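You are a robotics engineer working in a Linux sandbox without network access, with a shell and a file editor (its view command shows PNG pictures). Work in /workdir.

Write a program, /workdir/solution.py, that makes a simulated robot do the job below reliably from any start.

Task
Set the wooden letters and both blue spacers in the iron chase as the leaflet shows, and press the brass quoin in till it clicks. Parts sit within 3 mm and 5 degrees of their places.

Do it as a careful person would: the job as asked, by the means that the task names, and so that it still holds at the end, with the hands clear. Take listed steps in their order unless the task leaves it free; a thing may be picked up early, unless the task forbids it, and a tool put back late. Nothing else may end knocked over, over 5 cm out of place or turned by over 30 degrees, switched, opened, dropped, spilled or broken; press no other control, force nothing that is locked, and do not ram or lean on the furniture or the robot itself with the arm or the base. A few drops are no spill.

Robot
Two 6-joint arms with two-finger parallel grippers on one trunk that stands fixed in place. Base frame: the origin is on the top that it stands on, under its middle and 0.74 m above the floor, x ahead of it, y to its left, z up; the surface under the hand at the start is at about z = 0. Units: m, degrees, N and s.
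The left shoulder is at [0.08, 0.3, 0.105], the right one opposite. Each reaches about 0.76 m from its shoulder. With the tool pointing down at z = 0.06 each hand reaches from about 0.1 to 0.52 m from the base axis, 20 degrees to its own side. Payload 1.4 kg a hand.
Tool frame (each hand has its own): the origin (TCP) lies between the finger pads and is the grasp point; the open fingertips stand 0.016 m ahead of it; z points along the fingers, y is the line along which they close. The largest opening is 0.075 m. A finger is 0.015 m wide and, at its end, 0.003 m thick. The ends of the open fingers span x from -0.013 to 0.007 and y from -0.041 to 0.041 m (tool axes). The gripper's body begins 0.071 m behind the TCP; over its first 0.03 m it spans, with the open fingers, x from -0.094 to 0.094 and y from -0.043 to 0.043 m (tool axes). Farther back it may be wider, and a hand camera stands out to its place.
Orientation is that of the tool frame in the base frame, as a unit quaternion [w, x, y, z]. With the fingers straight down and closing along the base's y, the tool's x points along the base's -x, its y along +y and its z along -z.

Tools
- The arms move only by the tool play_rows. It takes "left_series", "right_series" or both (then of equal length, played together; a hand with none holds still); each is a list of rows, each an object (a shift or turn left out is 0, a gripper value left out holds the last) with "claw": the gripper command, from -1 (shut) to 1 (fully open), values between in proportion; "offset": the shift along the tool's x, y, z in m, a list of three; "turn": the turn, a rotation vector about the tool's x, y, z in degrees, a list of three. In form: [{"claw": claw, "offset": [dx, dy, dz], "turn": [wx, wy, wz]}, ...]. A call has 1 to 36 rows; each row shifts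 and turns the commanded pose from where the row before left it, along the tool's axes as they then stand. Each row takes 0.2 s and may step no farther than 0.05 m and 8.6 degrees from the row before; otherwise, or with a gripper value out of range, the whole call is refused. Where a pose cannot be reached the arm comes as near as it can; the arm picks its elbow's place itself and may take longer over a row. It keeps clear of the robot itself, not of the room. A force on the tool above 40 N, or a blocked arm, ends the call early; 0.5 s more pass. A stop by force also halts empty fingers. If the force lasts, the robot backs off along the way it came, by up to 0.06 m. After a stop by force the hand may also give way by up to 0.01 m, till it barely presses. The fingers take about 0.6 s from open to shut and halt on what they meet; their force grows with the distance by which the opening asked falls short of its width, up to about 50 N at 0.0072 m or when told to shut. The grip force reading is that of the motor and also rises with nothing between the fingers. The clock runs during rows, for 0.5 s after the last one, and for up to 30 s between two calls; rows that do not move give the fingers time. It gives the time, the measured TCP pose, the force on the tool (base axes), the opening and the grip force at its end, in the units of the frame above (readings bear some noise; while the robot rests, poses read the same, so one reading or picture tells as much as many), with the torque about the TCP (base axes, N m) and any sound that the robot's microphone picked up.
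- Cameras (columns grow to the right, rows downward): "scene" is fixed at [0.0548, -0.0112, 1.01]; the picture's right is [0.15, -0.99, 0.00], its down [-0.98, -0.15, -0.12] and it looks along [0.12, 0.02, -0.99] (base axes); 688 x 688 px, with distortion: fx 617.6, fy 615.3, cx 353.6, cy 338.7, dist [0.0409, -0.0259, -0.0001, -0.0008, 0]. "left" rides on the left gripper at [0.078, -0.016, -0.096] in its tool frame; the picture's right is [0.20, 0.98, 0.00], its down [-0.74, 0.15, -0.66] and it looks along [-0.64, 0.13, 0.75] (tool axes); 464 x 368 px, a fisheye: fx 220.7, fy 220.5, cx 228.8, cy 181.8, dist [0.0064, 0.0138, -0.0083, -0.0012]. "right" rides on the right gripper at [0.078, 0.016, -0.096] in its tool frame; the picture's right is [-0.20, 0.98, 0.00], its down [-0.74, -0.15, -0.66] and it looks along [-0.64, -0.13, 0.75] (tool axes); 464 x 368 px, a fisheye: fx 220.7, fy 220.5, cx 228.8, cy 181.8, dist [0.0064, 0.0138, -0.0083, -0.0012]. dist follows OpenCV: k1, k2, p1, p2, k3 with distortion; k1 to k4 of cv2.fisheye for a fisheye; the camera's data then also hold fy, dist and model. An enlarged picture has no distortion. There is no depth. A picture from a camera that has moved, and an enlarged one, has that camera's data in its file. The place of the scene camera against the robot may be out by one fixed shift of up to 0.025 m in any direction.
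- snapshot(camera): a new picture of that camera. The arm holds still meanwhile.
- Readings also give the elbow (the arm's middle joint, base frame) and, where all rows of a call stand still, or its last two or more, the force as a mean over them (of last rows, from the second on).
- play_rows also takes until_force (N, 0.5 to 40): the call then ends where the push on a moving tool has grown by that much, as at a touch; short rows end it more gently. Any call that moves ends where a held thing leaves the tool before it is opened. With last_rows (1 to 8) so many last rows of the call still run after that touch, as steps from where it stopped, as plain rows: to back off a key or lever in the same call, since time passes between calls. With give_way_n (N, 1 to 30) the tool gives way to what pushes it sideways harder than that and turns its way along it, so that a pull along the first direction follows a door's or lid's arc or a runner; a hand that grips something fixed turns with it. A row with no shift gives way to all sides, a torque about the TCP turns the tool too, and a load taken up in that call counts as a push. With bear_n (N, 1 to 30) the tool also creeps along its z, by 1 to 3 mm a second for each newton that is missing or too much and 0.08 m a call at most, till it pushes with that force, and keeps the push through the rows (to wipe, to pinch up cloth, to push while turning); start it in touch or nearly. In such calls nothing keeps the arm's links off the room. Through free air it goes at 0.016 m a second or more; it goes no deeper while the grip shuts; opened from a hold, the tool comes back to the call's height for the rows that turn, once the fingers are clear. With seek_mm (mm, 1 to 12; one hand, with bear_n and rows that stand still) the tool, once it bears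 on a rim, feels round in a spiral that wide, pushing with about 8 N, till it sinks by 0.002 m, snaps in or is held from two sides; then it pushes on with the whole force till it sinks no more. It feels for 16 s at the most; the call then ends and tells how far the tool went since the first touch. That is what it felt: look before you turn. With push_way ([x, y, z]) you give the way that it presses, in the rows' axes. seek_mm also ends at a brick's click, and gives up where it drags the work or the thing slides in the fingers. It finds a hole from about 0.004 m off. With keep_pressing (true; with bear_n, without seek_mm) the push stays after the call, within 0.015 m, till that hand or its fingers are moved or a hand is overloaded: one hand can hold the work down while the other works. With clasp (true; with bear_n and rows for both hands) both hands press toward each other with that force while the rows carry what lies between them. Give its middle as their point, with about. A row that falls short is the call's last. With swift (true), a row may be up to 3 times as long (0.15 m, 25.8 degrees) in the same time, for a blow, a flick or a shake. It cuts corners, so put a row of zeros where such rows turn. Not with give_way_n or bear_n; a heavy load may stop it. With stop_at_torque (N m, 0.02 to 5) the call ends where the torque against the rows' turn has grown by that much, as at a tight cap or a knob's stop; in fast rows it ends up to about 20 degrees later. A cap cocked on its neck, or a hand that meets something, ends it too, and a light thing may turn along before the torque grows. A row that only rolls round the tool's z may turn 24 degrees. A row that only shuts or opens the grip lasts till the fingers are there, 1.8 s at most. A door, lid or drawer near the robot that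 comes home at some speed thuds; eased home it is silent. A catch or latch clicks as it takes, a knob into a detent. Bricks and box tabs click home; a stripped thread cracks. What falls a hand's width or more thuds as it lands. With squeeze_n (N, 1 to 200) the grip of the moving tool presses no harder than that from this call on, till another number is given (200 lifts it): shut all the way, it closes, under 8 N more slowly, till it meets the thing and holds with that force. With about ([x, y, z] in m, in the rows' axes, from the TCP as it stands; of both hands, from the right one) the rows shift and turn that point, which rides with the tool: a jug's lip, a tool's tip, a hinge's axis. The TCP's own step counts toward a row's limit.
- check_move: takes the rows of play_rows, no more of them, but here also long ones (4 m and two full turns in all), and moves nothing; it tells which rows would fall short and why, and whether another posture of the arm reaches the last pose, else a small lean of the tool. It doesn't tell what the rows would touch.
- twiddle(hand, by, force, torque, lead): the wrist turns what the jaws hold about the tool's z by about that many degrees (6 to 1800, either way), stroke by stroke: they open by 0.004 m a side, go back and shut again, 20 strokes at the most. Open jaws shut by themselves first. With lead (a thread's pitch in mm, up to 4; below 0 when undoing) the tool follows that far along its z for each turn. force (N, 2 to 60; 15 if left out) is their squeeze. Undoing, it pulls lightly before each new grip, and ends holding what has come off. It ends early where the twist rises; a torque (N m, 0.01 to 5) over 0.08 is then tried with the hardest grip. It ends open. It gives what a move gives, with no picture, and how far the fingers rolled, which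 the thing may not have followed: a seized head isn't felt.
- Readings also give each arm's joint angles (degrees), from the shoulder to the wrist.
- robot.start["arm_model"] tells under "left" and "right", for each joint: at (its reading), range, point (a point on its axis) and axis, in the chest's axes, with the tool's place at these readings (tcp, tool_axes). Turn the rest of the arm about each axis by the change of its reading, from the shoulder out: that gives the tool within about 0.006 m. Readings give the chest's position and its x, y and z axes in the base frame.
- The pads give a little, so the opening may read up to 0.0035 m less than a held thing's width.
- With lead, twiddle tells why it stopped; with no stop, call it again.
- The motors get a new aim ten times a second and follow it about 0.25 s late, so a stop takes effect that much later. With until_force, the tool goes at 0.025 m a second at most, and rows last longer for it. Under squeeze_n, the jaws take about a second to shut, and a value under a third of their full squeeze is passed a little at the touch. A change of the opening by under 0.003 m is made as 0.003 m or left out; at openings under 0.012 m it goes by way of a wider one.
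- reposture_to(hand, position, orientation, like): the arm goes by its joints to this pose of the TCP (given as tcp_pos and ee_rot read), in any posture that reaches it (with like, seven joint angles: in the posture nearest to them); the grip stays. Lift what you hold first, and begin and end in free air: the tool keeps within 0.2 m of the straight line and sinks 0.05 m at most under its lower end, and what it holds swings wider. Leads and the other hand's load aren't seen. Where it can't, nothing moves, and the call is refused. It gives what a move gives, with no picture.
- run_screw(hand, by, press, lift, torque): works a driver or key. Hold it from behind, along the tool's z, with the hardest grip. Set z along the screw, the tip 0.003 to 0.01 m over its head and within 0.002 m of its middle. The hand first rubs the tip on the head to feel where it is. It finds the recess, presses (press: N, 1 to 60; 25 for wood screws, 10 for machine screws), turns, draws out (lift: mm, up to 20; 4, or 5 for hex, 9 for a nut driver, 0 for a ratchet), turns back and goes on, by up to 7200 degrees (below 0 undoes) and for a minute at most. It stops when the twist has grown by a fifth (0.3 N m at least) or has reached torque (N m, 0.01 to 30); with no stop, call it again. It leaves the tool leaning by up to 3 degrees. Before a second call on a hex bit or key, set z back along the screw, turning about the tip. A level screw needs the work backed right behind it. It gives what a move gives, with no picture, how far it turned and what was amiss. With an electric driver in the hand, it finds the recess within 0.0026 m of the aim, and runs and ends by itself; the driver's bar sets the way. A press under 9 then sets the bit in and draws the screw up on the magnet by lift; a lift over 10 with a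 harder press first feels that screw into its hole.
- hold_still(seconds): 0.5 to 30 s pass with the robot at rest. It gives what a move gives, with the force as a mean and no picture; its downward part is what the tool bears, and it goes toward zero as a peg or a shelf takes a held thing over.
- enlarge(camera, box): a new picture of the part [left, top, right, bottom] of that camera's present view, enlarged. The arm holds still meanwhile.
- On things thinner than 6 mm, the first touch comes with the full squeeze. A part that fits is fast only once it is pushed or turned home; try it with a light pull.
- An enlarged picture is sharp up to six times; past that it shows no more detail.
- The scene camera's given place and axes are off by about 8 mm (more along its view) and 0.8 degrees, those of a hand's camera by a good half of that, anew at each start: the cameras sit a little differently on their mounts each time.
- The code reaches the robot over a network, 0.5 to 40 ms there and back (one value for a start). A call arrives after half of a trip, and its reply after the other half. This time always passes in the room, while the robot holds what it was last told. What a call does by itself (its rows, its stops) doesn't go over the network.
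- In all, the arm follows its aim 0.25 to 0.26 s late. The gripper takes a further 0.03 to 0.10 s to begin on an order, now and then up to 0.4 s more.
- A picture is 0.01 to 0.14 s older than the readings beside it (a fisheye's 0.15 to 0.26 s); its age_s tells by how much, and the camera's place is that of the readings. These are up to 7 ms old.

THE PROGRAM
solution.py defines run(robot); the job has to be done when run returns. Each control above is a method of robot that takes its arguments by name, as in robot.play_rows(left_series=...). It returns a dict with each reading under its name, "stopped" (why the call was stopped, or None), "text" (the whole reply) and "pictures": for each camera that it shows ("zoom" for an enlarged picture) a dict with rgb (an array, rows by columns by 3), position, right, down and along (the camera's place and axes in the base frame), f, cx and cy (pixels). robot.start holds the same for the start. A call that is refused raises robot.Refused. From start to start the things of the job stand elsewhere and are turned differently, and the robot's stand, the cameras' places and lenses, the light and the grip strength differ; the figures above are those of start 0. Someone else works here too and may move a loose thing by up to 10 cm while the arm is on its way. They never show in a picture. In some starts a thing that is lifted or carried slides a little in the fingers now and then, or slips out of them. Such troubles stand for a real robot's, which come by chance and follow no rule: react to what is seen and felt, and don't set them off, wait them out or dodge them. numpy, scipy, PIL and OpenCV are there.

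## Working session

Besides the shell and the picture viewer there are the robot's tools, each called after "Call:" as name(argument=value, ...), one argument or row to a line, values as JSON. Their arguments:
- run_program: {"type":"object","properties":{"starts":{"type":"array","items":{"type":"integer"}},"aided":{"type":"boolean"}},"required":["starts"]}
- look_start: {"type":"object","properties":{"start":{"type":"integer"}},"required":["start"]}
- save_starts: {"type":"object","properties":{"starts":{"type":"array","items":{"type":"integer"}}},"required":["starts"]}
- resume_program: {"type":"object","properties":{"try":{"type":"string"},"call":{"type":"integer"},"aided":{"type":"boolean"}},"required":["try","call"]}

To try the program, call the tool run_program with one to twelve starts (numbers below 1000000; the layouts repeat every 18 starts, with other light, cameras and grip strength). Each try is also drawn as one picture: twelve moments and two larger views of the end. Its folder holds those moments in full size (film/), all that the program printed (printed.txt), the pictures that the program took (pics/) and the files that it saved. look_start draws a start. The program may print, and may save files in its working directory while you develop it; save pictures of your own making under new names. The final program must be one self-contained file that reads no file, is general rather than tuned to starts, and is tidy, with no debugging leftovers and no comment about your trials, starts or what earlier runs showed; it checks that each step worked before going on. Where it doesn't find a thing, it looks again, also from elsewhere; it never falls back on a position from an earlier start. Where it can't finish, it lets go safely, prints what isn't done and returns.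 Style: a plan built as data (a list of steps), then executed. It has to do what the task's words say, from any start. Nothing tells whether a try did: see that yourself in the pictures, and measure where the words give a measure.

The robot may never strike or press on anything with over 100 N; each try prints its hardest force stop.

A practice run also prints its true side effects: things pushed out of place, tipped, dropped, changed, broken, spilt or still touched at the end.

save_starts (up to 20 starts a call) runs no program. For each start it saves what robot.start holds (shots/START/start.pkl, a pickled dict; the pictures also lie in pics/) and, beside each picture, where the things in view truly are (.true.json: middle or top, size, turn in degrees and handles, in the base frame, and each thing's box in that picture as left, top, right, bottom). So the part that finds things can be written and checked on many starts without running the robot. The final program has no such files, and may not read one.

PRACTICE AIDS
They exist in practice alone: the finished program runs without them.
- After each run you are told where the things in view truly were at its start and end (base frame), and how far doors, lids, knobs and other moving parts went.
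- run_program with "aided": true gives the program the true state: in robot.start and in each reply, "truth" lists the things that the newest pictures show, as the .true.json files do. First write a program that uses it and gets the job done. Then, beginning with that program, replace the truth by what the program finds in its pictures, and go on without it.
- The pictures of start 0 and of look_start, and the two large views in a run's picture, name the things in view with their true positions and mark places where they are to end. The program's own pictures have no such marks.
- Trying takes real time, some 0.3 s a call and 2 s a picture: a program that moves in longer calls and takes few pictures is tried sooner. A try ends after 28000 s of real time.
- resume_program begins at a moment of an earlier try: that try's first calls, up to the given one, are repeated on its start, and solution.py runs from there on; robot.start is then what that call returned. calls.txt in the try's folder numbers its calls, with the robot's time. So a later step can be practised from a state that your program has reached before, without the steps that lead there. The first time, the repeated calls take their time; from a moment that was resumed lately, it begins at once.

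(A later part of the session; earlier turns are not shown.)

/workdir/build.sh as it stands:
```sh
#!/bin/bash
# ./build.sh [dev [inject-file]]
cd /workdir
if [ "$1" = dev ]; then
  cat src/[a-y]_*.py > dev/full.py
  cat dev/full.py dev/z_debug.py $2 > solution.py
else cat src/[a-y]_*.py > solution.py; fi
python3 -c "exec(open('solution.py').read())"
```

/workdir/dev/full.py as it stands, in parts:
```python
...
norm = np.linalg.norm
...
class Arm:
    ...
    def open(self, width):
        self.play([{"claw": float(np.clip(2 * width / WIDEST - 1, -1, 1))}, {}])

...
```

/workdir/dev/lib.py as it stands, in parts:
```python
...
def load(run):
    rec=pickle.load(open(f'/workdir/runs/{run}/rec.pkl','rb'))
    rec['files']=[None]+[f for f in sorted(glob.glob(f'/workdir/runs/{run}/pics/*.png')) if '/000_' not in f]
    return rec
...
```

```bash
cd /workdir && cat src/d_arm.py && cat src/f_plan.py
```

```text
# ------------------------------------------------------------------ the arms

class Trouble(Exception):
    """A step did not go as planned, so the bench has to be looked over again."""


JOINTS = [0, 1, 3, 4, 5, 6]                                         # the third reading is no joint
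FRICTION = np.array([0.42, 1.12, 0.92, 0.55, 0.6, 0.62]) * DEG      # a motor trails its aim by this
BACKLASH = np.array([0.23, 0.08, 0.02, 0.06, 0.08, 0.07]) * DEG     # and its link trails it by this
PASSING = np.array([0.15, 0.1, 0.1, 0.25, 0.2, 0.15]) * DEG         # errors that change with posture
SCATTER = np.array([0.1, 0.2, 0.25, 0.2, 0.12, 0.12]) * DEG         # how far off a joint comes to rest
WEIGHTS = np.array([1, 1, 1, 0.04, 0.04, 0.04])                     # weighs turns against shifts
READY = np.array([0, 5, 92, 72, 90, 0]) * DEG
PARKED = READY - [70 * DEG, 0, 0, 0, 0, 0]
WIDEST = 0.075
POST = [column(0, 0, 0.02, 1), column(0, 0, 0.052, 0.075)]          # the scene camera stands on it
STAND = [column(0, 0, 0.035, 1), column(0, 0, 0.066, 0.14), *box((-0.056, -0.12, 0), (0.056, 0.12, 0.04)).solids]


class Arm:
    """One arm. Its errors against the map are learnt from what its camera sees:
    the base's shift and turn, the tool's shift, and lasting and passing joint offsets."""

    def __init__(self, robot, side):
        start = robot.start
        model = start["arm_model"][side]
        chest = pose(start["chest position"], np.transpose(start["chest axes"]))
        self.robot, self.side = robot, side
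        self.zero = np.radians(model["at"])[JOINTS]
        self.range = np.radians(model["range"])[JOINTS].T
        self.points = apply(chest, model["point"])[JOINTS]
        self.axes = np.array(model["axis"])[JOINTS] @ chest[:3, :3].T
        self.axes /= norm(self.axes, axis=1, keepdims=True)
        self.home = chest @ pose(model["tcp"], Rotation.from_matrix(np.transpose(model["tool_axes"])).as_matrix())
        self.stand = [solid_moved(solid, flat(*self.points[0, :2], 0)) for solid in STAND]
        self.forget()
        self.trail = np.array([FRICTION, FRICTION])     # going backwards and forwards
        self.links = self.zero
        self.note(start)
        self.mount = inv(self.read) @ View(start["pictures"][side]).given
        self.calibrated = False
        self.aim = None         # the joints last commanded; None where the robot has set its own aim
        self.held = None        # the part in the fingers, with its pose in the tool frame

    def forget(self):
        self.errors = np.zeros(21)
        self.cov = spread([12 * MM] * 2, 3 * MM, [0.7 * DEG] * 3, [1.2 * MM] * 3,
                          [0.4 * DEG] * 3, [2.1 * DEG] * 3, PASSING)
        self.trust = 0          # rises with each look that fits the map, and falls with each that does not

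    def note(self, reply):
        """Takes in the readings of a reply."""
        w, x, y, z = reply[self.side + "_ee_rot"]
        self.read = pose(reply[self.side + "_tcp_pos"], Rotation.from_quat([x, y, z, w]).as_matrix())
        self.opening = reply[self.side + "_width"]
        self.motors = np.radians(reply[self.side + "_joint angles"])[JOINTS]
        links = np.clip(self.links, self.motors - BACKLASH, self.motors + BACKLASH)
        kept = 0.92 * np.exp(-norm(links - self.links))
        fading = np.r_[np.ones(15), np.full(6, kept)]
        self.links, self.errors = links, self.errors * fading
        self.cov = self.cov * np.outer(fading, fading) + spread(np.zeros(15), PASSING) * (1 - kept ** 2)
        return reply

    def chain(self, q):
        """The tool's pose as the robot reckons it, and its change with each joint."""
        T, lines = np.eye(4), []
        for point, axis, angle in zip(self.points, self.axes, q - self.zero):
            lines.append((T[:3, :3] @ point + T[:3, 3], T[:3, :3] @ axis))
            R = cv2.Rodrigues(axis * angle)[0]
            T = T @ pose(point - R @ point, R)
        T = T @ self.home
        points, axes = np.transpose(lines, (1, 0, 2))
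        return T, np.vstack([np.cross(axes, T[:3, 3] - points).T, axes.T])

    def tool_at(self, q, errors=None):
        e = self.errors if errors is None else errors
        return nudge(e[:6]) @ self.chain(q + e[9:15] + e[15:])[0] @ pose(e[6:9])

    @property
    def tool(self):
        return self.tool_at(self.links)

    @property
    def camera(self):
        return self.tool @ self.mount

    @property
    def parked(self):
        return np.abs(self.links - PARKED).max() < 5 * DEG

    @property
    def limits(self):
        """Both the aim and the true angle of a joint have to stay in its range."""
        (low, high), offsets = self.range, self.errors[9:15]
        return (low + np.maximum(FRICTION + 0.6 * DEG, 1.8 * DEG - offsets),
                high - np.maximum(FRICTION + 0.6 * DEG, 1.8 * DEG + offsets))

    @property
    def outline(self):
        """Points on the hand and on what it holds, in the tool frame."""
        return np.vstack([gripper_points(self.opening)] + ([self.held.corners] if self.held else []))

    def solve(self, goal):
        """Joints that put the tool at the goal; at a joint's limit the tool leans instead.
        Also tells whether the goal is met."""
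        e, (low, high) = self.errors, self.limits
        goal = inv(nudge(e[:6])) @ goal @ pose(-e[6:9])
        q, offsets = READY.copy(), e[9:15] + e[15:]
        reach = goal[:3, 3] - self.points[0]
        q[0] = np.sign(self.axes[0, 2]) * np.arctan2(reach[1], reach[0])
        T, J = self.chain(q)
        q[5] = gap(T, goal)[3:] @ J[3:, 5]
        for _ in range(25):
            q = np.clip(q, low, high)
            T, J = self.chain(q + offsets)
            miss, free = gap(T, goal) * WEIGHTS, np.ones(6, bool)
            for _ in range(2):
                A = J * WEIGHTS[:, None] * free
                step = np.linalg.solve(A.T @ A + 1e-6 * np.eye(6), A.T @ miss)
                free &= np.where(step > 0, q < high, q > low)
            if np.abs(step).max() < 1e-4:
                break
            q = q + step * min(1, 0.5 / np.abs(step).max())
        return np.clip(q, low, high), norm(miss) < 0.2 * MM

    def take_aim(self):
        """Lifts the hand into free air and sets the robot's aim to where it stands, so that it is known again.
        The robot refuses that where the arm is close to its body, so there the arm backs away first."""
        for _ in range(5):
            if self.read[2, 3] < 0.07:
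                with suppress(Trouble):
                    self.play([{"offset": (self.read[2, :3] * 0.01).tolist()}] * 4 + [{}] * 2)
            T, self.aim = self.chain(self.motors)[0], self.motors
            x, y, z, w = Rotation.from_matrix(T[:3, :3]).as_quat().tolist()
            with suppress(self.robot.Refused):
                return self.note(self.robot.reposture_to(
                    hand=self.side, position=T[:3, 3].tolist(), orientation=[w, x, y, z],
                    like=np.degrees(np.insert(self.aim, 2, 0)).tolist()))
            with suppress(Trouble):
                self.glide(self.links + 0.15 * (READY - self.links), touching=True)
            self.aim = None
        raise Trouble(f"the {self.side} arm is stuck")

    def play(self, rows):
        """Plays rows. The aim is unknown afterwards unless they all ran as given."""
        aim, self.aim = self.aim, None
        for first in range(0, len(rows), 36):
            reply = self.note(self.robot.play_rows(**{self.side + "_series": rows[first:first + 36]}))
            if reply["stopped"] or "out of reach" in reply["text"]:
                raise Trouble(f"the {self.side} arm stopped: {reply['stopped'] or 'out of reach'}")
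        self.aim = aim
        return reply

    def rows(self, aims):
        """One row for each of these aims of the joints."""
        path = [self.chain(q)[0] for q in [self.aim, *aims]]
        steps = [inv(a) @ b for a, b in zip(path, path[1:])]
        return [{"offset": T[:3, 3].tolist(), "turn": np.degrees(rotvec(T)).tolist()} for T in steps]

    def falls_short(self, aims):
        return "fall short" in self.robot.check_move(**{self.side + "_series": self.rows(aims)})["text"]

    def follow(self, aims):
        """Goes through the aims, and waits for the arm."""
        rows, self.aim = self.rows(aims), aims[-1]
        return self.play(rows + [{}] * 3)

    def push(self, shift):
        """Moves the aim on, to press harder on what the hand touches."""
        way = np.linalg.solve(self.chain(self.aim)[1], np.r_[shift, 0, 0, 0])
        return self.follow([self.aim + way / 2, self.aim + way])

    def glide(self, q, pace=0.04, touching=False):
        """Moves straight in joint space. Friction and backlash are taken up first, and joints
        that stay are eased. In free air, each move shows anew how far the motors trail."""
        if self.aim is None:
            self.take_aim()
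        way, before = q - self.links, self.motors
        sign = np.sign(way).astype(int)
        which = (sign > 0).astype(int), np.arange(6)
        load = np.r_[1, max(norm(self.chain(q)[0][:2, 3] - self.points[0, :2]) / 0.28, 0.8), 1, 1, 1, 1]
        first = np.where(sign, self.links + sign * (self.trail[which] * load + BACKLASH), before)
        easing = np.linspace(self.aim, first, 2 + int(np.abs(first - self.aim).sum() / (8 * DEG)))[1:]
        tenths = [self.chain(first + way * t)[0] for t in np.linspace(0, 1, 11)]
        steps = np.array([gap(a, b) for a, b in zip(tenths, tenths[1:])])
        count = 10 * max(norm(steps[:, :3], axis=1).max() / pace, norm(steps[:, 3:], axis=1).max() / (8 * DEG))
        speed = np.ones(1) if count < 0.4 else np.r_[1 / 3, 2 / 3, np.ones(max(int(count) - 1, 0)), 2 / 3, 1 / 3]
        reply = self.follow([*easing, *first + np.outer(np.cumsum(speed) / speed.sum(), way)])
        if not touching:
            seen = np.clip(sign * (self.aim - self.motors) / load, 0.2 * FRICTION, 2 * FRICTION) - self.trail[which]
            slid = sign * (self.motors - before) > 0.15 * DEG
            self.trail[which] += np.where(slid, 0.5 * seen, np.maximum(seen, 0))
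        return reply

    def go(self, goal, pace=0.04, touching=False):
        """A joint that starts to move scatters, so one with little to do rests if others can make up for it."""
        way = self.solve(goal)[0] - self.links
        J = self.chain(self.links + way)[1] * WEIGHTS[:, None]
        options = []
        for moving in product((False, True), repeat=6):
            if (moving | (np.abs(way) < 1.5 * DEG)).all():
                rest = J @ (way * np.logical_not(moving))
                more = np.linalg.lstsq(J * moving, rest)[0]
                error = norm(np.r_[rest - J @ more, norm(J, axis=0) * SCATTER * moving])
                options.append((error, (way + more) * moving))
        way = min(options, key=lambda option: option[0])[1]
        return self.glide(self.links + way, pace, touching)

    def open(self, width):
        self.play([{"claw": float(np.clip(2 * width / WIDEST - 1, -1, 1))}, {}])

    def calibrate(self):
        """Finds how the camera sits on the hand from the outline of the fingers."""
        view = View(self.robot.enlarge(camera=self.side, box=[132, 90, 332, 290])["pictures"]["zoom"])
        given, fingers = self.mount, Shape(gripper_shape(self.opening).edges, HOUSING.solids)

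        def sights_at(x):
            seen = Shot(view, given @ nudge(x)).shows(fingers)
            return [Sight(view, fingers.edges[seen], lambda x: inv(given @ nudge(x)))]

        result = fit(sights_at, spread([5 * MM] * 3, [0.6 * DEG] * 3))
        if result.match > 0.7:
            self.mount, self.calibrated = given @ nudge(result.x), True

    def shot(self, view, camera):
        """A picture from the hand, in which the fingers and what they hold hide things."""
        own = gripper_shape(self.opening) + (self.held.shape if self.held else NOTHING)
        return Shot(view, camera, [solid_moved(solid, camera @ inv(self.mount), 1.5 * MM) for solid in own.solids])

    def look(self, things):
        """Takes a picture, and learns from the known things in it where the hand truly is."""
        view, camera = View(self.robot.snapshot(camera=self.side)["pictures"][self.side]), self.camera
        near = sum((t.shape for t in things if norm(t.pose[:3, 3] - camera[:3, 3]) < 0.4), NOTHING)
        moves = [inv(camera) @ self.tool_at(self.links, self.errors + d) @ self.mount for d in np.eye(21) * 1e-4]
        H = np.transpose([np.r_[T[:3, 3], rotvec(T)] for T in moves]) / 1e-4
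        prior = H @ self.cov @ H.T

        def sights_at(x):
            seen = self.shot(view, camera @ nudge(x)).shows(near)
            return [Sight(view, near.edges[seen], lambda x: inv(camera @ nudge(x)))]

        result = fit(sights_at, prior)
        if result.match > 0.4:
            gain = self.cov @ H.T @ np.linalg.inv(prior)
            self.errors = self.errors + gain @ result.x
            self.cov = self.cov - gain @ (prior - result.cov) @ gain.T
        self.trust = min(self.trust + 1, 4) if result.match > 0.5 else max(self.trust - 1, 0)
        return self.shot(view, self.camera)


# ------------------------------------------------------------------ choosing grips

DOWN = pose(turn=np.diag([-1.0, 1.0, -1.0]))
DEPTH = 8.5 * MM                                    # how far the fingers reach down a part's sides
PAD = np.array([-3 * MM, 0, TIP - DEPTH])           # this point of the fingers meets the middle of a part's top
TIP_CORNERS = np.array([[x, 0, TIP] for x in FINGER_CUTS[0, :2]])
WRIST = np.array([-0.044, 0, -0.165])               # in the tool frame
ROLL_COST = 20                                      # of each quarter turn that a part is from upright

# Families of grips: the point of the fingers that is aimed at the part, then the hand's leans and skews
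# in degrees, and its shifts and added depths in mm. The gripper's housing limits the lean to its side.
PLAIN = PAD, (0, 12, -12, 24, -24), (0,), (0, 4, -4), (0, -3)
ROLLING = TIP_CORNERS.mean(0), (38, -52), (0,), (0, 4, -4), (0, -3, 4)
CRAMPED = PAD, (0, 12, -12, 24, -24, 36, -36, -48), (0, 15, -15, 30, -30), (8, -8), (0, -3)


def distance(points, solids):
    return min(((points @ solid[:, :3].T - solid[:, 3]).max(1).min() for solid in solids), default=1.0)


def short_of(value, wanted):
    """A cost that is 0 where there is as much as wanted, and 1 where there is nothing."""
    return max(1 - value / wanted, 0) ** 2


def rolls_left(rest):
    return round(1 - rest.pose[2, 2])


@dataclass
class Grip:
    tool: np.ndarray        # the tool's pose in the part's frame
    axis: int               # of the part, along which the fingers close
    width: float            # of the part along that axis
    span: float             # and as the fingers meet it, which is more if they come askew
    opening: float
    cost: float

    def suits(self, rest):
        """Whether the hand stays over the table while the part lies so."""
        tool = rest.pose @ self.tool
        return tool[2, 2] < -0.6 and apply(tool, gripper_points(self.opening))[:, 2].min() > 1.5 * MM


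def grips(rest, *families):
    """Grips from above on a part that lies so, plainest first."""
    found, middle = [], rest.corners.mean(0)
    top = rest.centre[2] + np.abs(rest.pose[2, :3]) @ rest.size / 2
    axes = np.flatnonzero(np.abs(rest.pose[2, :3]) < 0.5)
    for (point, *choices), axis, sign in product(families, axes, (1, -1)):
        x, y, _ = sign * rest.pose[:3, axis]
        for lean, skew, shift, deeper, spare in product(*choices, (6, 3)):
            tool = flat(*middle[:2], np.arctan2(-x, y) + skew * DEG) @ pose((shift * MM, 0, 0)) @ DOWN
            tool = tool @ pose(turn=(0, lean * DEG, 0)) @ pose(-point)
            tool = raised(tool, top - DEPTH - deeper * MM - apply(tool, TIP_CORNERS)[:, 2].min())
            width, span = np.ptp(rest.corners @ np.c_[rest.pose[:3, axis], tool[:3, 1]], axis=0)
            cost = (lean / 16) ** 2 + (skew / 8) ** 2 + (shift / 4.2) ** 4 + 0.6 * max(-deeper, 0) + 0.2 * (6 - spare)
            found.append(Grip(inv(rest.pose) @ tool, axis, width, span, span + 2 * spare * MM, cost))
    return sorted(found, key=lambda grip: grip.cost)


@cache
def seating_grips(kind):
    """In the chase the fingers close across the rails; in the quoin's tight place they must not stand out."""
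    return [grip for grip in grips(rests(kind)[0], PLAIN) if grip.axis == 1][:4 if kind == "quoin" else None]


@cache
def ways_on(rest):
    """How a part may lie after its next move, with the grips for that: rolled towards upright, or as it does."""
    rolling = [grip for grip in grips(rest, ROLLING) if grip.suits(rest)] if rolls_left(rest) else []
    ways = [(after, [grip for grip in rolling if grip.suits(after)])
            for after in rests(rest.kind) if rolls_left(after) == rolls_left(rest) - 1]
    return [way for way in ways if way[1]] + [(rest, grips(rest, PLAIN, CRAMPED))]


@dataclass
class Move:
    """One arm takes a part with a grip and sets it down at the goal."""
    cost: float
    arm: Arm = None
    part: Part = None
    grip: Grip = None
    goal: np.ndarray = None
    into_chase: bool = False


class Planner:
    def __init__(self, bench, arms):
        self.bench, self.arms = bench, arms
        self.failed = []        # (arm, tool pose) of what came to nothing
        self.stops = []         # the stages at which parts were put down on the table

    def stage(self, part):
        """How far the job has got when the part lies so. To come to the same stage again gains nothing."""
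        return len(self.bench.row), part.kind, rolls_left(part)

    # where a hand can be

    def clear_of_robot(self, arm, tool, points):
        """How far the hand's points stay from the arms' stands and the post, and the arm from the post."""
        to_robot, shoulder = inv(nudge(arm.errors[:6])), arm.points[0, :2]
        reach = apply(to_robot @ tool, WRIST)[:2] - shoulder
        nearest = shoulder + reach * np.clip(-shoulder @ reach / (reach @ reach), 0, 1)
        return distance(apply(to_robot, points), POST + self.arms[0].stand + self.arms[1].stand), norm(nearest) - 0.05

    def room(self, points, part=None):
        """How far the points stay from the table, the chase and all parts but this one."""
        low = points[points[:, 2] < 0.06]
        near = [t for t in self.bench.parts if t is not part and (norm(low - t.centre, axis=1) < 0.035).any()]
        solids = [solid_moved(solid, t.pose) for t in (self.bench.chase, *near) for solid in SHAPES[t.kind].solids]
        return min(distance(points, solids), points[:, 2].min())

    def strain(self, arm, tool, opening, part=None):
        """What it costs to have the hand there, for the part: infinite where it can't be, small with room."""
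        points = apply(tool, gripper_points(opening))
        room = self.room(points, part)
        (clutter, leaflet), (own, past_post) = self.bench.leeway(points), self.clear_of_robot(arm, tool, points)
        if min(room, leaflet, own, past_post) < 0.3 * MM:
            return np.inf
        q, reached = arm.solve(tool)
        if not reached:
            return np.inf
        reach, body = norm(tool[:2, 3] - arm.points[0, :2]), self.room(apply(tool, BODY_POINTS), part)
        blind = self.room(apply(tool, np.linspace(arm.mount[:3, 3], PAD, 12)[:-2]), part) < 2 * MM
        tried = sum(a is arm and norm(gap(T, tool) * WEIGHTS) < 0.018 for a, T in self.failed)
        return (4 * short_of(room, 4 * MM) + 6 * short_of(body, 12 * MM) + 25 * blind
                + 3 * short_of(clutter, 10 * MM) + 25 * short_of(clutter, 2 * MM)
                + 8 * short_of(leaflet, 0.025) + 30 * short_of(own, 0.03) + 8 * short_of(past_post, 0.05)
                + 4 * tried ** 2 + 3 * short_of(np.abs(q - arm.limits).min(), 6 * DEG)
                + 8 * short_of(reach - 0.12, 0.1) + 10 * short_of(q[2], 65 * DEG) + 60 * short_of(q[2], 30 * DEG))

    def best_pose(self, tools, opening, part=None):
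        """The arm and the one of these tool poses that cost least, near poses first; None if all are barred."""
        costs = [(self.strain(arm, tool, opening, part) + 4 * norm(tool[:2, 3] - arm.points[0, :2]), arm, tool)
                 for arm, tool in product(self.arms, tools)]
        cost, arm, tool = min(costs, key=lambda option: option[0])
        return (arm, tool) if cost < np.inf else None

    def route(self, arm, q):
        """Joints to pass on the way to q. The arm folds in at either end as far as it must to stay clear."""
        outline = arm.outline

        def room(q):
            tool = arm.tool_at(q)
            points = apply(tool, outline)
            own, past_post = self.clear_of_robot(arm, tool, points)
            return np.array([self.bench.leeway(points)[1], own, past_post, points[:, 2].min() - 0.015])

        wanted, options = np.minimum(0.9 * np.minimum(room(arm.links), room(q)), 0.03), []
        for folds in product((0, 0.5, 1), repeat=2):
            stops = [end + fold * (READY - end) * [0, 1, 1, 1, 1, 0]
                     for end, fold in zip((arm.links, q), folds) if fold]
            path = np.vstack([np.linspace(a, b, 13)[1:] for a, b in zip([arm.links, *stops], [*stops, q])])
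            lacking = np.maximum(wanted - np.min(list(map(room, path)), 0), 0)
            options.append((lacking @ (3, 1, 1, 1) + 0.03 * arm.falls_short(path) + 1e-4 * sum(folds), stops))
            if not options[-1][0]:
                break
        return min(options, key=lambda option: option[0])[1]

    # where a part can go

    def spots(self, part, count=14):
        """Free places on the table, as (cost, x, y): roomy, near the part and well apart."""
        bench, top = self.bench, self.bench.top
        taken = top.covered([other for other in bench.loose if other is not part], 0) | ~top.seen
        taken |= top.outline(bench.chase.shape.edges.at)
        room = np.min([bench.to_clutter, bench.to_leaflet - 0.02, distance_to(taken)], 0)
        reach = np.max([norm(GRID - arm.points[0, :2], axis=2) for arm in self.arms], 0)
        cost = (3 * np.maximum(1 - room / 0.06, 0) + 2 * norm(GRID - part.centre[:2], axis=2)
                + 10 * np.maximum(reach - 0.42, 0))
        cost[(room < 0.03) | (GRID[..., 0] < 0.08) | (GRID[..., 0] > 0.42)] = np.inf
        spots = []
        while len(spots) < count and np.isfinite(cost.min()):
            xy = GRID.reshape(-1, 2)[cost.argmin()]
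            spots.append((cost.min(), *xy))
            cost[norm(GRID - xy, axis=2) < 0.04] = np.inf
        return spots

    def stopovers(self, part, rest, seats):
        """Poses on the table, as (cost, pose), from which the part, lying so, can go on:
        to one of the seats if it stands upright, and else a roll further."""
        next_grips = seating_grips(part.kind)[:2] if rest.upright else ways_on(rest)[0][1][:4]
        delay = ROLL_COST * rolls_left(rest) + 8 * self.stops.count(self.stage(rest))
        ways, found = [], []
        for arm, grip in product(self.arms, next_grips):
            costs = [self.strain(arm, seat @ grip.tool, grip.opening, part) for seat in seats if rest.upright]
            ways.append((min(costs, default=0), arm, grip))
        for (extra, x, y), yaw in product(self.spots(part), YAWS):
            T = flat(x, y, yaw) @ rest.pose
            cost = min((cost + self.strain(arm, T @ grip.tool, grip.opening, part)
                        for cost, arm, grip in ways if cost < np.inf), default=np.inf)
            if cost < np.inf:
                found.append((delay + extra + 2 * cost, T))
        return sorted(found, key=lambda goal: goal[0])

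    def refuge(self, arm):
        """The tool pose in which an arm can best put down what it holds: as it hangs, or else straight down."""
        part, options = Part(arm.held.kind, arm.tool @ arm.held.pose), []
        turns = (0, pose(turn=arm.tool[:3, :3])), (5, DOWN)
        for (extra, x, y), yaw, (cost, turn) in product(self.spots(part), YAWS, turns):
            tool = flat(x, y, yaw) @ turn
            tool = raised(tool, MM - apply(tool, arm.outline)[:, 2].min())
            cost += extra + apply(tool, arm.held.corners)[:, 2].min() / MM
            options.append((cost + self.strain(arm, tool, arm.opening + 12 * MM), tool))
        cost, tool = min(options, key=lambda option: option[0], default=(np.inf, None))
        if cost == np.inf:
            raise Trouble(f"there is no room to put the {part.kind} down")
        return tool

    # what to do next

    def best_move(self, part, grips, goals, best):
        """The cheapest move to one of the goals, given as (cost, pose) cheapest first, if it beats the best."""
        for grip, arm in product(grips, self.arms):
            if not goals or grip.cost + goals[0][0] >= best.cost:
                break
            cost = grip.cost + self.strain(arm, part.pose @ grip.tool, grip.opening, part)
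            for extra, goal in goals:
                if cost + extra >= best.cost:
                    break
                total = cost + extra + self.strain(arm, goal @ grip.tool, grip.opening, part)
                if total < best.cost:
                    best = Move(total, arm, part, grip, goal)
        return best

    def to_table(self, parts, seats, best):
        """The cheapest move of one of the parts to a stopover, if it beats the best."""
        for part in parts:
            rest = max(rests(part.kind), key=lambda rest: rest.pose[2, :3] @ part.pose[2, :3])
            for after, options in ways_on(rest):
                if ROLL_COST * rolls_left(after) < best.cost:
                    best = self.best_move(part, options, self.stopovers(part, after, seats), best)
        return best

    def next_move(self):
        """What lies on the chase goes first. The next part of the row goes straight in if an arm can do
        that well, and else to a stopover. If it can't be gripped, a neighbour makes room."""
        bench, kind = self.bench, ROW[len(self.bench.row)]
        x = bench.row_end() + WIDTHS[kind] / 2 + 5 * MM
        seats = [raised(seat, 3 * MM) for seat in bench.seats(kind, x)]
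        parts = list(filter(bench.on_chase, bench.loose))
        if [part.kind for part in parts] not in ([], [kind]):
            seats = []
        parts = parts or [part for part in bench.loose if part.kind == kind]
        direct = Move(np.inf)
        for part in parts:
            direct = self.best_move(part, seating_grips(kind), [(0, seat) for seat in seats if part.upright], direct)
        best = self.to_table(parts, seats, Move(direct.cost - 2))
        if direct.arm and not best.arm:
            return replace(direct, goal=raised(direct.goal, -3 * MM), into_chase=True)
        if not best.arm:
            near = [other for other, part in product(bench.loose, parts) if 0 < norm(other.centre - part.centre) < 0.06]
            best = self.to_table(near, [], best)
        if not best.arm:
            raise Trouble(f"no grip was found on the {parts[0].kind}")
        return best
```

Call:
save_starts(
  starts=[54,55,56,57,58,59,60,61,62,63,64,65,66,67,68,69,70,71,72,73],
)

```text
shots/54: start.pkl, pics/000_scene.true.json, pics/000_right.true.json, pics/000_left.true.json
shots/55: start.pkl, pics/000_scene.true.json, pics/000_right.true.json, pics/000_left.true.json
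shots/56: start.pkl, pics/000_scene.true.json, pics/000_right.true.json, pics/000_left.true.json
shots/57: start.pkl, pics/000_scene.true.json, pics/000_right.true.json, pics/000_left.true.json
shots/58: start.pkl, pics/000_scene.true.json, pics/000_right.true.json, pics/000_left.true.json
shots/59: start.pkl, pics/000_scene.true.json, pics/000_right.true.json, pics/000_left.true.json
shots/60: start.pkl, pics/000_scene.true.json, pics/000_right.true.json, pics/000_left.true.json
shots/61: start.pkl, pics/000_scene.true.json, pics/000_right.true.json, pics/000_left.true.json
shots/62: start.pkl, pics/000_scene.true.json, pics/000_right.true.json, pics/000_left.true.json
shots/63: start.pkl, pics/000_scene.true.json, pics/000_right.true.json, pics/000_left.true.json
shots/64: start.pkl, pics/000_scene.true.json, pics/000_right.true.json, pics/000_left.true.json
shots/65: start.pkl, pics/000_scene.true.json, pics/000_right.true.json, pics/000_left.true.json
shots/66: start.pkl, pics/000_scene.true.json, pics/000_right.true.json, pics/000_left.true.json
shots/67: start.pkl, pics/000_scene.true.json, pics/000_right.true.json, pics/000_left.true.json
shots/68: start.pkl, pics/000_scene.true.json, pics/000_right.true.json, pics/000_left.true.json
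shots/69: start.pkl, pics/000_scene.true.json, pics/000_right.true.json, pics/000_left.true.json
shots/70: start.pkl, pics/000_scene.true.json, pics/000_right.true.json, pics/000_left.true.json
shots/71: start.pkl, pics/000_scene.true.json, pics/000_right.true.json, pics/000_left.true.json
shots/72: start.pkl, pics/000_scene.true.json, pics/000_right.true.json, pics/000_left.true.json
shots/73: start.pkl, pics/000_scene.true.json, pics/000_right.true.json, pics/000_left.true.json
```

Call:
save_starts(
  starts=[74,75,76,77,78,79,80,81,82,83,84,85,86,87,88,89,90,91,92,93],
)

```text
shots/74: start.pkl, pics/000_scene.true.json, pics/000_right.true.json, pics/000_left.true.json
shots/75: start.pkl, pics/000_scene.true.json, pics/000_right.true.json, pics/000_left.true.json
shots/76: start.pkl, pics/000_scene.true.json, pics/000_right.true.json, pics/000_left.true.json
shots/77: start.pkl, pics/000_scene.true.json, pics/000_right.true.json, pics/000_left.true.json
shots/78: start.pkl, pics/000_scene.true.json, pics/000_right.true.json, pics/000_left.true.json
shots/79: start.pkl, pics/000_scene.true.json, pics/000_right.true.json, pics/000_left.true.json
shots/80: start.pkl, pics/000_scene.true.json, pics/000_right.true.json, pics/000_left.true.json
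shots/81: start.pkl, pics/000_scene.true.json, pics/000_right.true.json, pics/000_left.true.json
shots/82: start.pkl, pics/000_scene.true.json, pics/000_right.true.json, pics/000_left.true.json
shots/83: start.pkl, pics/000_scene.true.json, pics/000_right.true.json, pics/000_left.true.json
shots/84: start.pkl, pics/000_scene.true.json, pics/000_right.true.json, pics/000_left.true.json
shots/85: start.pkl, pics/000_scene.true.json, pics/000_right.true.json, pics/000_left.true.json
shots/86: start.pkl, pics/000_scene.true.json, pics/000_right.true.json, pics/000_left.true.json
shots/87: start.pkl, pics/000_scene.true.json, pics/000_right.true.json, pics/000_left.true.json
shots/88: start.pkl, pics/000_scene.true.json, pics/000_right.true.json, pics/000_left.true.json
shots/89: start.pkl, pics/000_scene.true.json, pics/000_right.true.json, pics/000_left.true.json
shots/90: start.pkl, pics/000_scene.true.json, pics/000_right.true.json, pics/000_left.true.json
shots/91: start.pkl, pics/000_scene.true.json, pics/000_right.true.json, pics/000_left.true.json
shots/92: start.pkl, pics/000_scene.true.json, pics/000_right.true.json, pics/000_left.true.json
shots/93: start.pkl, pics/000_scene.true.json, pics/000_right.true.json, pics/000_left.true.json
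```

Call:
save_starts(
  starts=[94,95,96,97,98,99,100,101,102,103,104,105,106,107,108,109,110,111,112,113],
)

```text
shots/94: start.pkl, pics/000_scene.true.json, pics/000_right.true.json, pics/000_left.true.json
shots/95: start.pkl, pics/000_scene.true.json, pics/000_right.true.json, pics/000_left.true.json
shots/96: start.pkl, pics/000_scene.true.json, pics/000_right.true.json, pics/000_left.true.json
shots/97: start.pkl, pics/000_scene.true.json, pics/000_right.true.json, pics/000_left.true.json
shots/98: start.pkl, pics/000_scene.true.json, pics/000_right.true.json, pics/000_left.true.json
shots/99: start.pkl, pics/000_scene.true.json, pics/000_right.true.json, pics/000_left.true.json
shots/100: start.pkl, pics/000_scene.true.json, pics/000_right.true.json, pics/000_left.true.json
shots/101: start.pkl, pics/000_scene.true.json, pics/000_right.true.json, pics/000_left.true.json
shots/102: start.pkl, pics/000_scene.true.json, pics/000_right.true.json, pics/000_left.true.json
shots/103: start.pkl, pics/000_scene.true.json, pics/000_right.true.json, pics/000_left.true.json
shots/104: start.pkl, pics/000_scene.true.json, pics/000_right.true.json, pics/000_left.true.json
shots/105: start.pkl, pics/000_scene.true.json, pics/000_right.true.json, pics/000_left.true.json
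shots/106: start.pkl, pics/000_scene.true.json, pics/000_right.true.json, pics/000_left.true.json
shots/107: start.pkl, pics/000_scene.true.json, pics/000_right.true.json, pics/000_left.true.json
shots/108: start.pkl, pics/000_scene.true.json, pics/000_right.true.json, pics/000_left.true.json
shots/109: start.pkl, pics/000_scene.true.json, pics/000_right.true.json, pics/000_left.true.json
shots/110: start.pkl, pics/000_scene.true.json, pics/000_right.true.json, pics/000_left.true.json
shots/111: start.pkl, pics/000_scene.true.json, pics/000_right.true.json, pics/000_left.true.json
shots/112: start.pkl, pics/000_scene.true.json, pics/000_right.true.json, pics/000_left.true.json
shots/113: start.pkl, pics/000_scene.true.json, pics/000_right.true.json, pics/000_left.true.json
```

```bash
cd /workdir && python3 - <<'E'
import json,glob,re
import numpy as np
out=[]
for s in range(54,114):
    d=json.load(open(f'shots/{s}/pics/000_scene.json'))
    p=np.array(d['position'])
    out.append((np.linalg.norm(p-[0.03,0,0.97]),s,p.round(2),np.round(d['along'],2),d['f']))
for o in sorted(out,key=lambda o:-o[0])[:16]: print(round(o[0],2),o[1],o[1]%18,*o[2:])
E
```

```text
0.99 110 2 [-0.51 -0.71  1.38] [ 0.5   0.42 -0.76] 928.5
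0.69 79 7 [-0.36 -0.57  0.98] [ 0.51  0.5  -0.7 ] 928.5
0.51 83 11 [-0.24 -0.41  0.82] [ 0.54  0.39 -0.75] 850.9
0.44 102 12 [-0.17 -0.26  1.26] [ 0.33  0.26 -0.91] 928.5
0.42 77 5 [-0.21 -0.1   1.3 ] [ 0.35  0.12 -0.93] 928.5
0.41 90 0 [-0.2  -0.02  1.31] [ 0.3   0.03 -0.95] 928.5
0.39 54 0 [-0.04 -0.01  1.35] [ 0.17  0.01 -0.99] 920.3
0.34 100 10 [-0.21 -0.03  1.21] [ 0.4   0.03 -0.92] 928.5
0.28 101 11 [0.11 0.27 0.97] [ 0.15 -0.35 -0.92] 607.2
0.25 68 14 [ 0.15 -0.22  0.93] [ 0.12  0.28 -0.95] 674.1
0.2 55 1 [0.02 0.2  0.95] [ 0.23 -0.18 -0.96] 662.9
0.2 105 15 [ 0.07 -0.2   0.95] [ 0.17  0.29 -0.94] 596.4
0.19 91 1 [-0.16 -0.01  0.93] [ 0.38 -0.   -0.93] 770.0
0.19 109 1 [-0.13  0.09  0.93] [ 0.36 -0.08 -0.93] 698.4
0.19 66 12 [-0.11 -0.12  0.94] [ 0.36  0.18 -0.91] 750.5
0.18 80 8 [-0.15  0.02  0.98] [ 0.34 -0.01 -0.94] 725.0
```

View /workdir/shots/110/pics/000_scene.png

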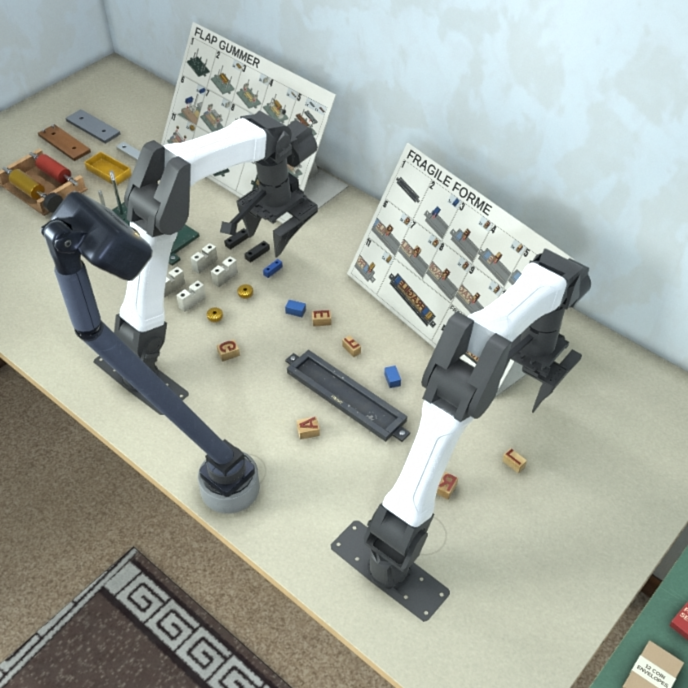

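View /workdir/shots/79/pics/000_scene.png

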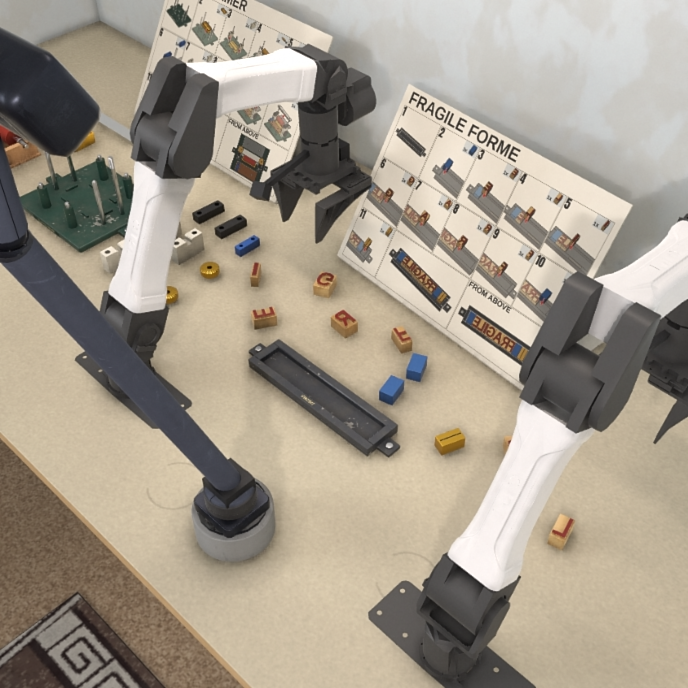

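```bash
cd /workdir && cp -r src /tmp/src_v5 && ./build.sh dev && cat dev/z_debug.py | head -150
```

```text
# ---- development hooks
import time, pickle, traceback
def wrap(a): return (a+np.pi)%(2*np.pi)-np.pi
np.set_printoptions(precision=2,suppress=True,linewidth=200)
U6=np.r_[[1000]*3,[1/DEG]*3];DBG=dict(n=0,pic=0,t=0,last=None,truth=None,job=None,shift=np.zeros(3))
REC=dict(glides=[],looks=[],zooms=[],held=[],calls=[])
Part.middle=property(lambda s:s.corners.mean(0))
_fit=fit
def fit(*a):
    r=DBG['fit']=_fit(*a);return r
def _kind(name): return 'spacer' if 'spacer' in name else 'quoin' if 'quoin' in name else name[7].upper() if 'letter' in name else None
def say(*a): print(f"[{DBG['n']:3d} {DBG['t']:5.1f} p{DBG['pic']}]",*a,file=LOG,flush=True)
LOG=open("dbg.txt","w")
class Spy:
    def __init__(s,r): s._r=r;s.start=r.start;s.Refused=r.Refused
    def __getattr__(s,name):
        def call(**k):
            try:r=getattr(s._r,name)(**k)
            except s.Refused as e:
                say('REFUSED',name,e);raise
            if name=='check_move':
                DBG['n']+=1
                if 'every row' not in r['text']:say('CHECK',r['text'][:30],r['text'][r['text'].find('('):][:70])
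                return r
            DBG['n']+=1;DBG['t']=r.get('time_s',DBG['t']);DBG['last']=r
            if name in('snapshot','enlarge'):
                DBG['pic']+=1
                if 'truth' in r:DBG['truth']=r['truth']
            else:REC['calls'].append((DBG['n'],name,{a:b for a,b in r.items() if a not in('pictures','text','truth')}))
            odd=[l for l in r['text'].split('\n') if not l.startswith(('time_s','left_','right_','chest','left joints','right joints'))]
            if name not in('snapshot','enlarge') and (odd or r['stopped']):say('NOTE',name,r['stopped'],odd,)
            return r
        return call
def wrapm(cls,name,after=None,before=None):
    old=getattr(cls,name)
    def new(s,*a,**k):
        b=before(s,*a,**k) if before else None
        r=old(s,*a,**k)
        if after:after(s,r,b,*a,**k)
        return r
    setattr(cls,name,new)
def _truths():
    t=DBG['truth'];t=t['things'] if isinstance(t,dict) else t
    return [x for x in t or [] if _kind(x['name'])]
def _true(p):
    c=[x for x in _truths() if _kind(x['name'])==p.kind]
    if not c:return ''
    x=min(c,key=lambda x:norm(p.middle-DBG['shift']-x['centre']))
    return f"TRUE err {(p.middle-DBG['shift']-x['centre'])*1000} yaw {wrap(2*(yaw_of(p.pose)-x['yaw']*DEG))/2/DEG:.1f} tilt {x['tilt']}"
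def _meta(v):return {k:x for k,x in v.picture.items() if k!='rgb'}
def _pl(ps):return [(p.kind,p.pose.copy()) for p in ps]
def _loc(s,r,b,things,*a,**k):
    view=r.view;r=DBG['fit'].match
    say('  locate',s.side[0],round(r,2),gap(b[0],s.tool)*U6)
    REC['looks'].append(dict(n=DBG['n'],pic=DBG['pic'],meta=_meta(view),side=s.side,mount=s.mount,tool=s.tool,tool0=b[0],errors0=b[1],cov0=b[2],links=s.links,opening=s.opening,held=s.held and _pl([s.held])[0],things=_pl(things),truth=_truths(),match=r,shift=DBG['shift']))
wrapm(Arm,'look',_loc,lambda s,*a,**k:(s.tool,s.errors,s.cov))
wrapm(Arm,'glide',lambda s,r,b,q,*a,**k:REC['glides'].append(dict(n=DBG['n'],side=s.side,q=q,links0=b[0],motors0=b[1],aim0=b[2],aim=s.aim,motors=s.motors,F=r[s.side+'_contact_force'],M=r[s.side+'_moment'],pace=a,read=s.read)),lambda s,*a,**k:(s.links,s.motors,s.aim))
wrapm(Arm,'go',lambda s,r,b,g,*a,**k:say('  go',s.side[0],g[:3,3]*1000,'miss',gap(g,s.tool)*U6,'F',r[s.side+'_contact_force']))
wrapm(Arm,'open',lambda s,r,b,w:say('  open',round(w*1000,1),s.opening*1000,DBG['last'][s.side+'_grip_force']))
def _held(s,r,b,arm,*a,**k):
    r=arm.tool@arm.held.pose;T=inv(s.bench.chase.pose)@r;say('  held',arm.held.kind,round(arm.held.match,2),'slid',gap(b,arm.held.pose)*U6,'in chase',T[:3,3]*1000,rotvec(T@flat(0,0,-np.pi*round(yaw_of(T)/np.pi)))/DEG,_true(Part(arm.held.kind,r)))
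wrapm(Compositor,'see_held',_held,lambda s,arm,*a,**k:arm.held.pose)
wrapm(Compositor,'see',lambda s,r,b,arm,p,*a,**k:say('  see',p.kind,gap(b,p.pose)*U6),lambda s,arm,p,*a,**k:p.pose)
def _move(s,m,b):
    i=len(s.bench.row);say('PLAN',i,m.part.kind,'direct' if m.into_chase else 'stopover',m.arm.side,'cost',round(m.cost,2),round(m.grip.cost,2),'w',round(m.grip.width*1000),'from',m.part.pose[:3,3]*1000,round(yaw_of(m.part.pose)/DEG),'to',m.goal[:3,3]*1000,round(yaw_of(m.goal)/DEG),'up',m.part.pose[2,:3].round(1),m.goal[2,:3].round(1),'t',round(time.time()-b,1))
wrapm(Planner,'next_move',_move,lambda s:time.time())
wrapm(Planner,'route',lambda s,r,b,*a:r and say('  via',len(r)))
wrapm(Arm,'push',lambda s,r,b,d:say('  push',s.side[0],d*1000,'F',r[s.side+'_contact_force']))
wrapm(Bench,'zoom',lambda s,r,b,*a:REC['zooms'].append(dict(n=DBG['n'],pic=DBG['pic'],meta=_meta(r.view),camera=r.camera,things=_pl(s.things) if s.chase else [],truth=_truths())))
wrapm(Bench,'overview',lambda s,r,b,*a:(DBG.update(all=_truths()),REC['zooms'].append(dict(n=DBG['n'],pic=DBG['pic'],meta=_meta(s.top.shot.view),camera=s.top.shot.camera,things=_pl(s.things) if s.chase else [],truth=_truths(),overview=True))))
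def _survey(s,r,b,*a,**k):
    say('SURVEY loose',[(p.kind,round(float(p.match),2)) for p in s.loose],'odd',[[(g.kind,round(float(rating(g)),2)) for g in o[1]] for o in s.odd]);say('  row',[(p.kind,round(float(p.match),2),*((inv(s.chase.pose)@p.pose)[:2,3]*1000-[-108.9+1000*(sum(WIDTHS[k] for k in ROW[:i])+WIDTHS[p.kind]/2),0]).round(1).tolist()) for i,p in enumerate(s.row)])
    T=DBG.get('all')
    if T and not DBG['shift'].any():
        d=[p.middle-x['centre'] for p in s.loose for x in T if _kind(x['name'])==p.kind and norm(p.middle-x['centre'])<0.05 and norm(p.middle-s.chase.pose[:3,3])<0.2]
        DBG['shift']=np.r_[np.median(d,0)[:2],0];say('shift',DBG['shift']*1000,'chase',s.chase.pose[:3,3]*1000,yaw_of(s.chase.pose)/DEG)
    if T:
        odd=[(x['name'],x['centre'],x['yaw'],x['tilt']) for x in T if x['tilt'] or not any(p.kind==_kind(x['name']) and norm(p.middle-DBG['shift']-x['centre'])<0.008 for p in s.things[1:])]
        if odd:say('  UNSEEN',odd)
wrapm(Bench,'survey',_survey)
def _exam(s,r,b,guesses,shots):
    say('EXAMINE',len(shots),[(p.kind,round(float(p.match),2),round(float(p.paint),2),p.pose[2,:3].round(2).tolist(),_true(p)) for p in s.parts if p not in b])
    REC.setdefault('exams',[]).append(dict(n=DBG['n'],guesses=_pl(guesses),shots=[(x.view.picture,x.camera,x.solids) for x in shots],truth=_truths(),shift=DBG['shift'],chase=s.chase.pose))
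wrapm(Bench,'examine',_exam,lambda s,*a:s.parts)
#INJECT
_Trouble_init=Trouble.__init__
def _ti(s,*a): _Trouble_init(s,*a);say('TROUBLE',*a)
Trouble.__init__=_ti
_run=run
def run(robot):
    t=time.time()
    try:_run(Spy(robot))
    except Exception:print(traceback.format_exc());say(traceback.format_exc())
    import resource;say('END',round(time.time()-t),round(time.process_time()),'MB',resource.getrusage(0).ru_maxrss>>10)
    pickle.dump(REC,open('rec.pkl','wb'))
```

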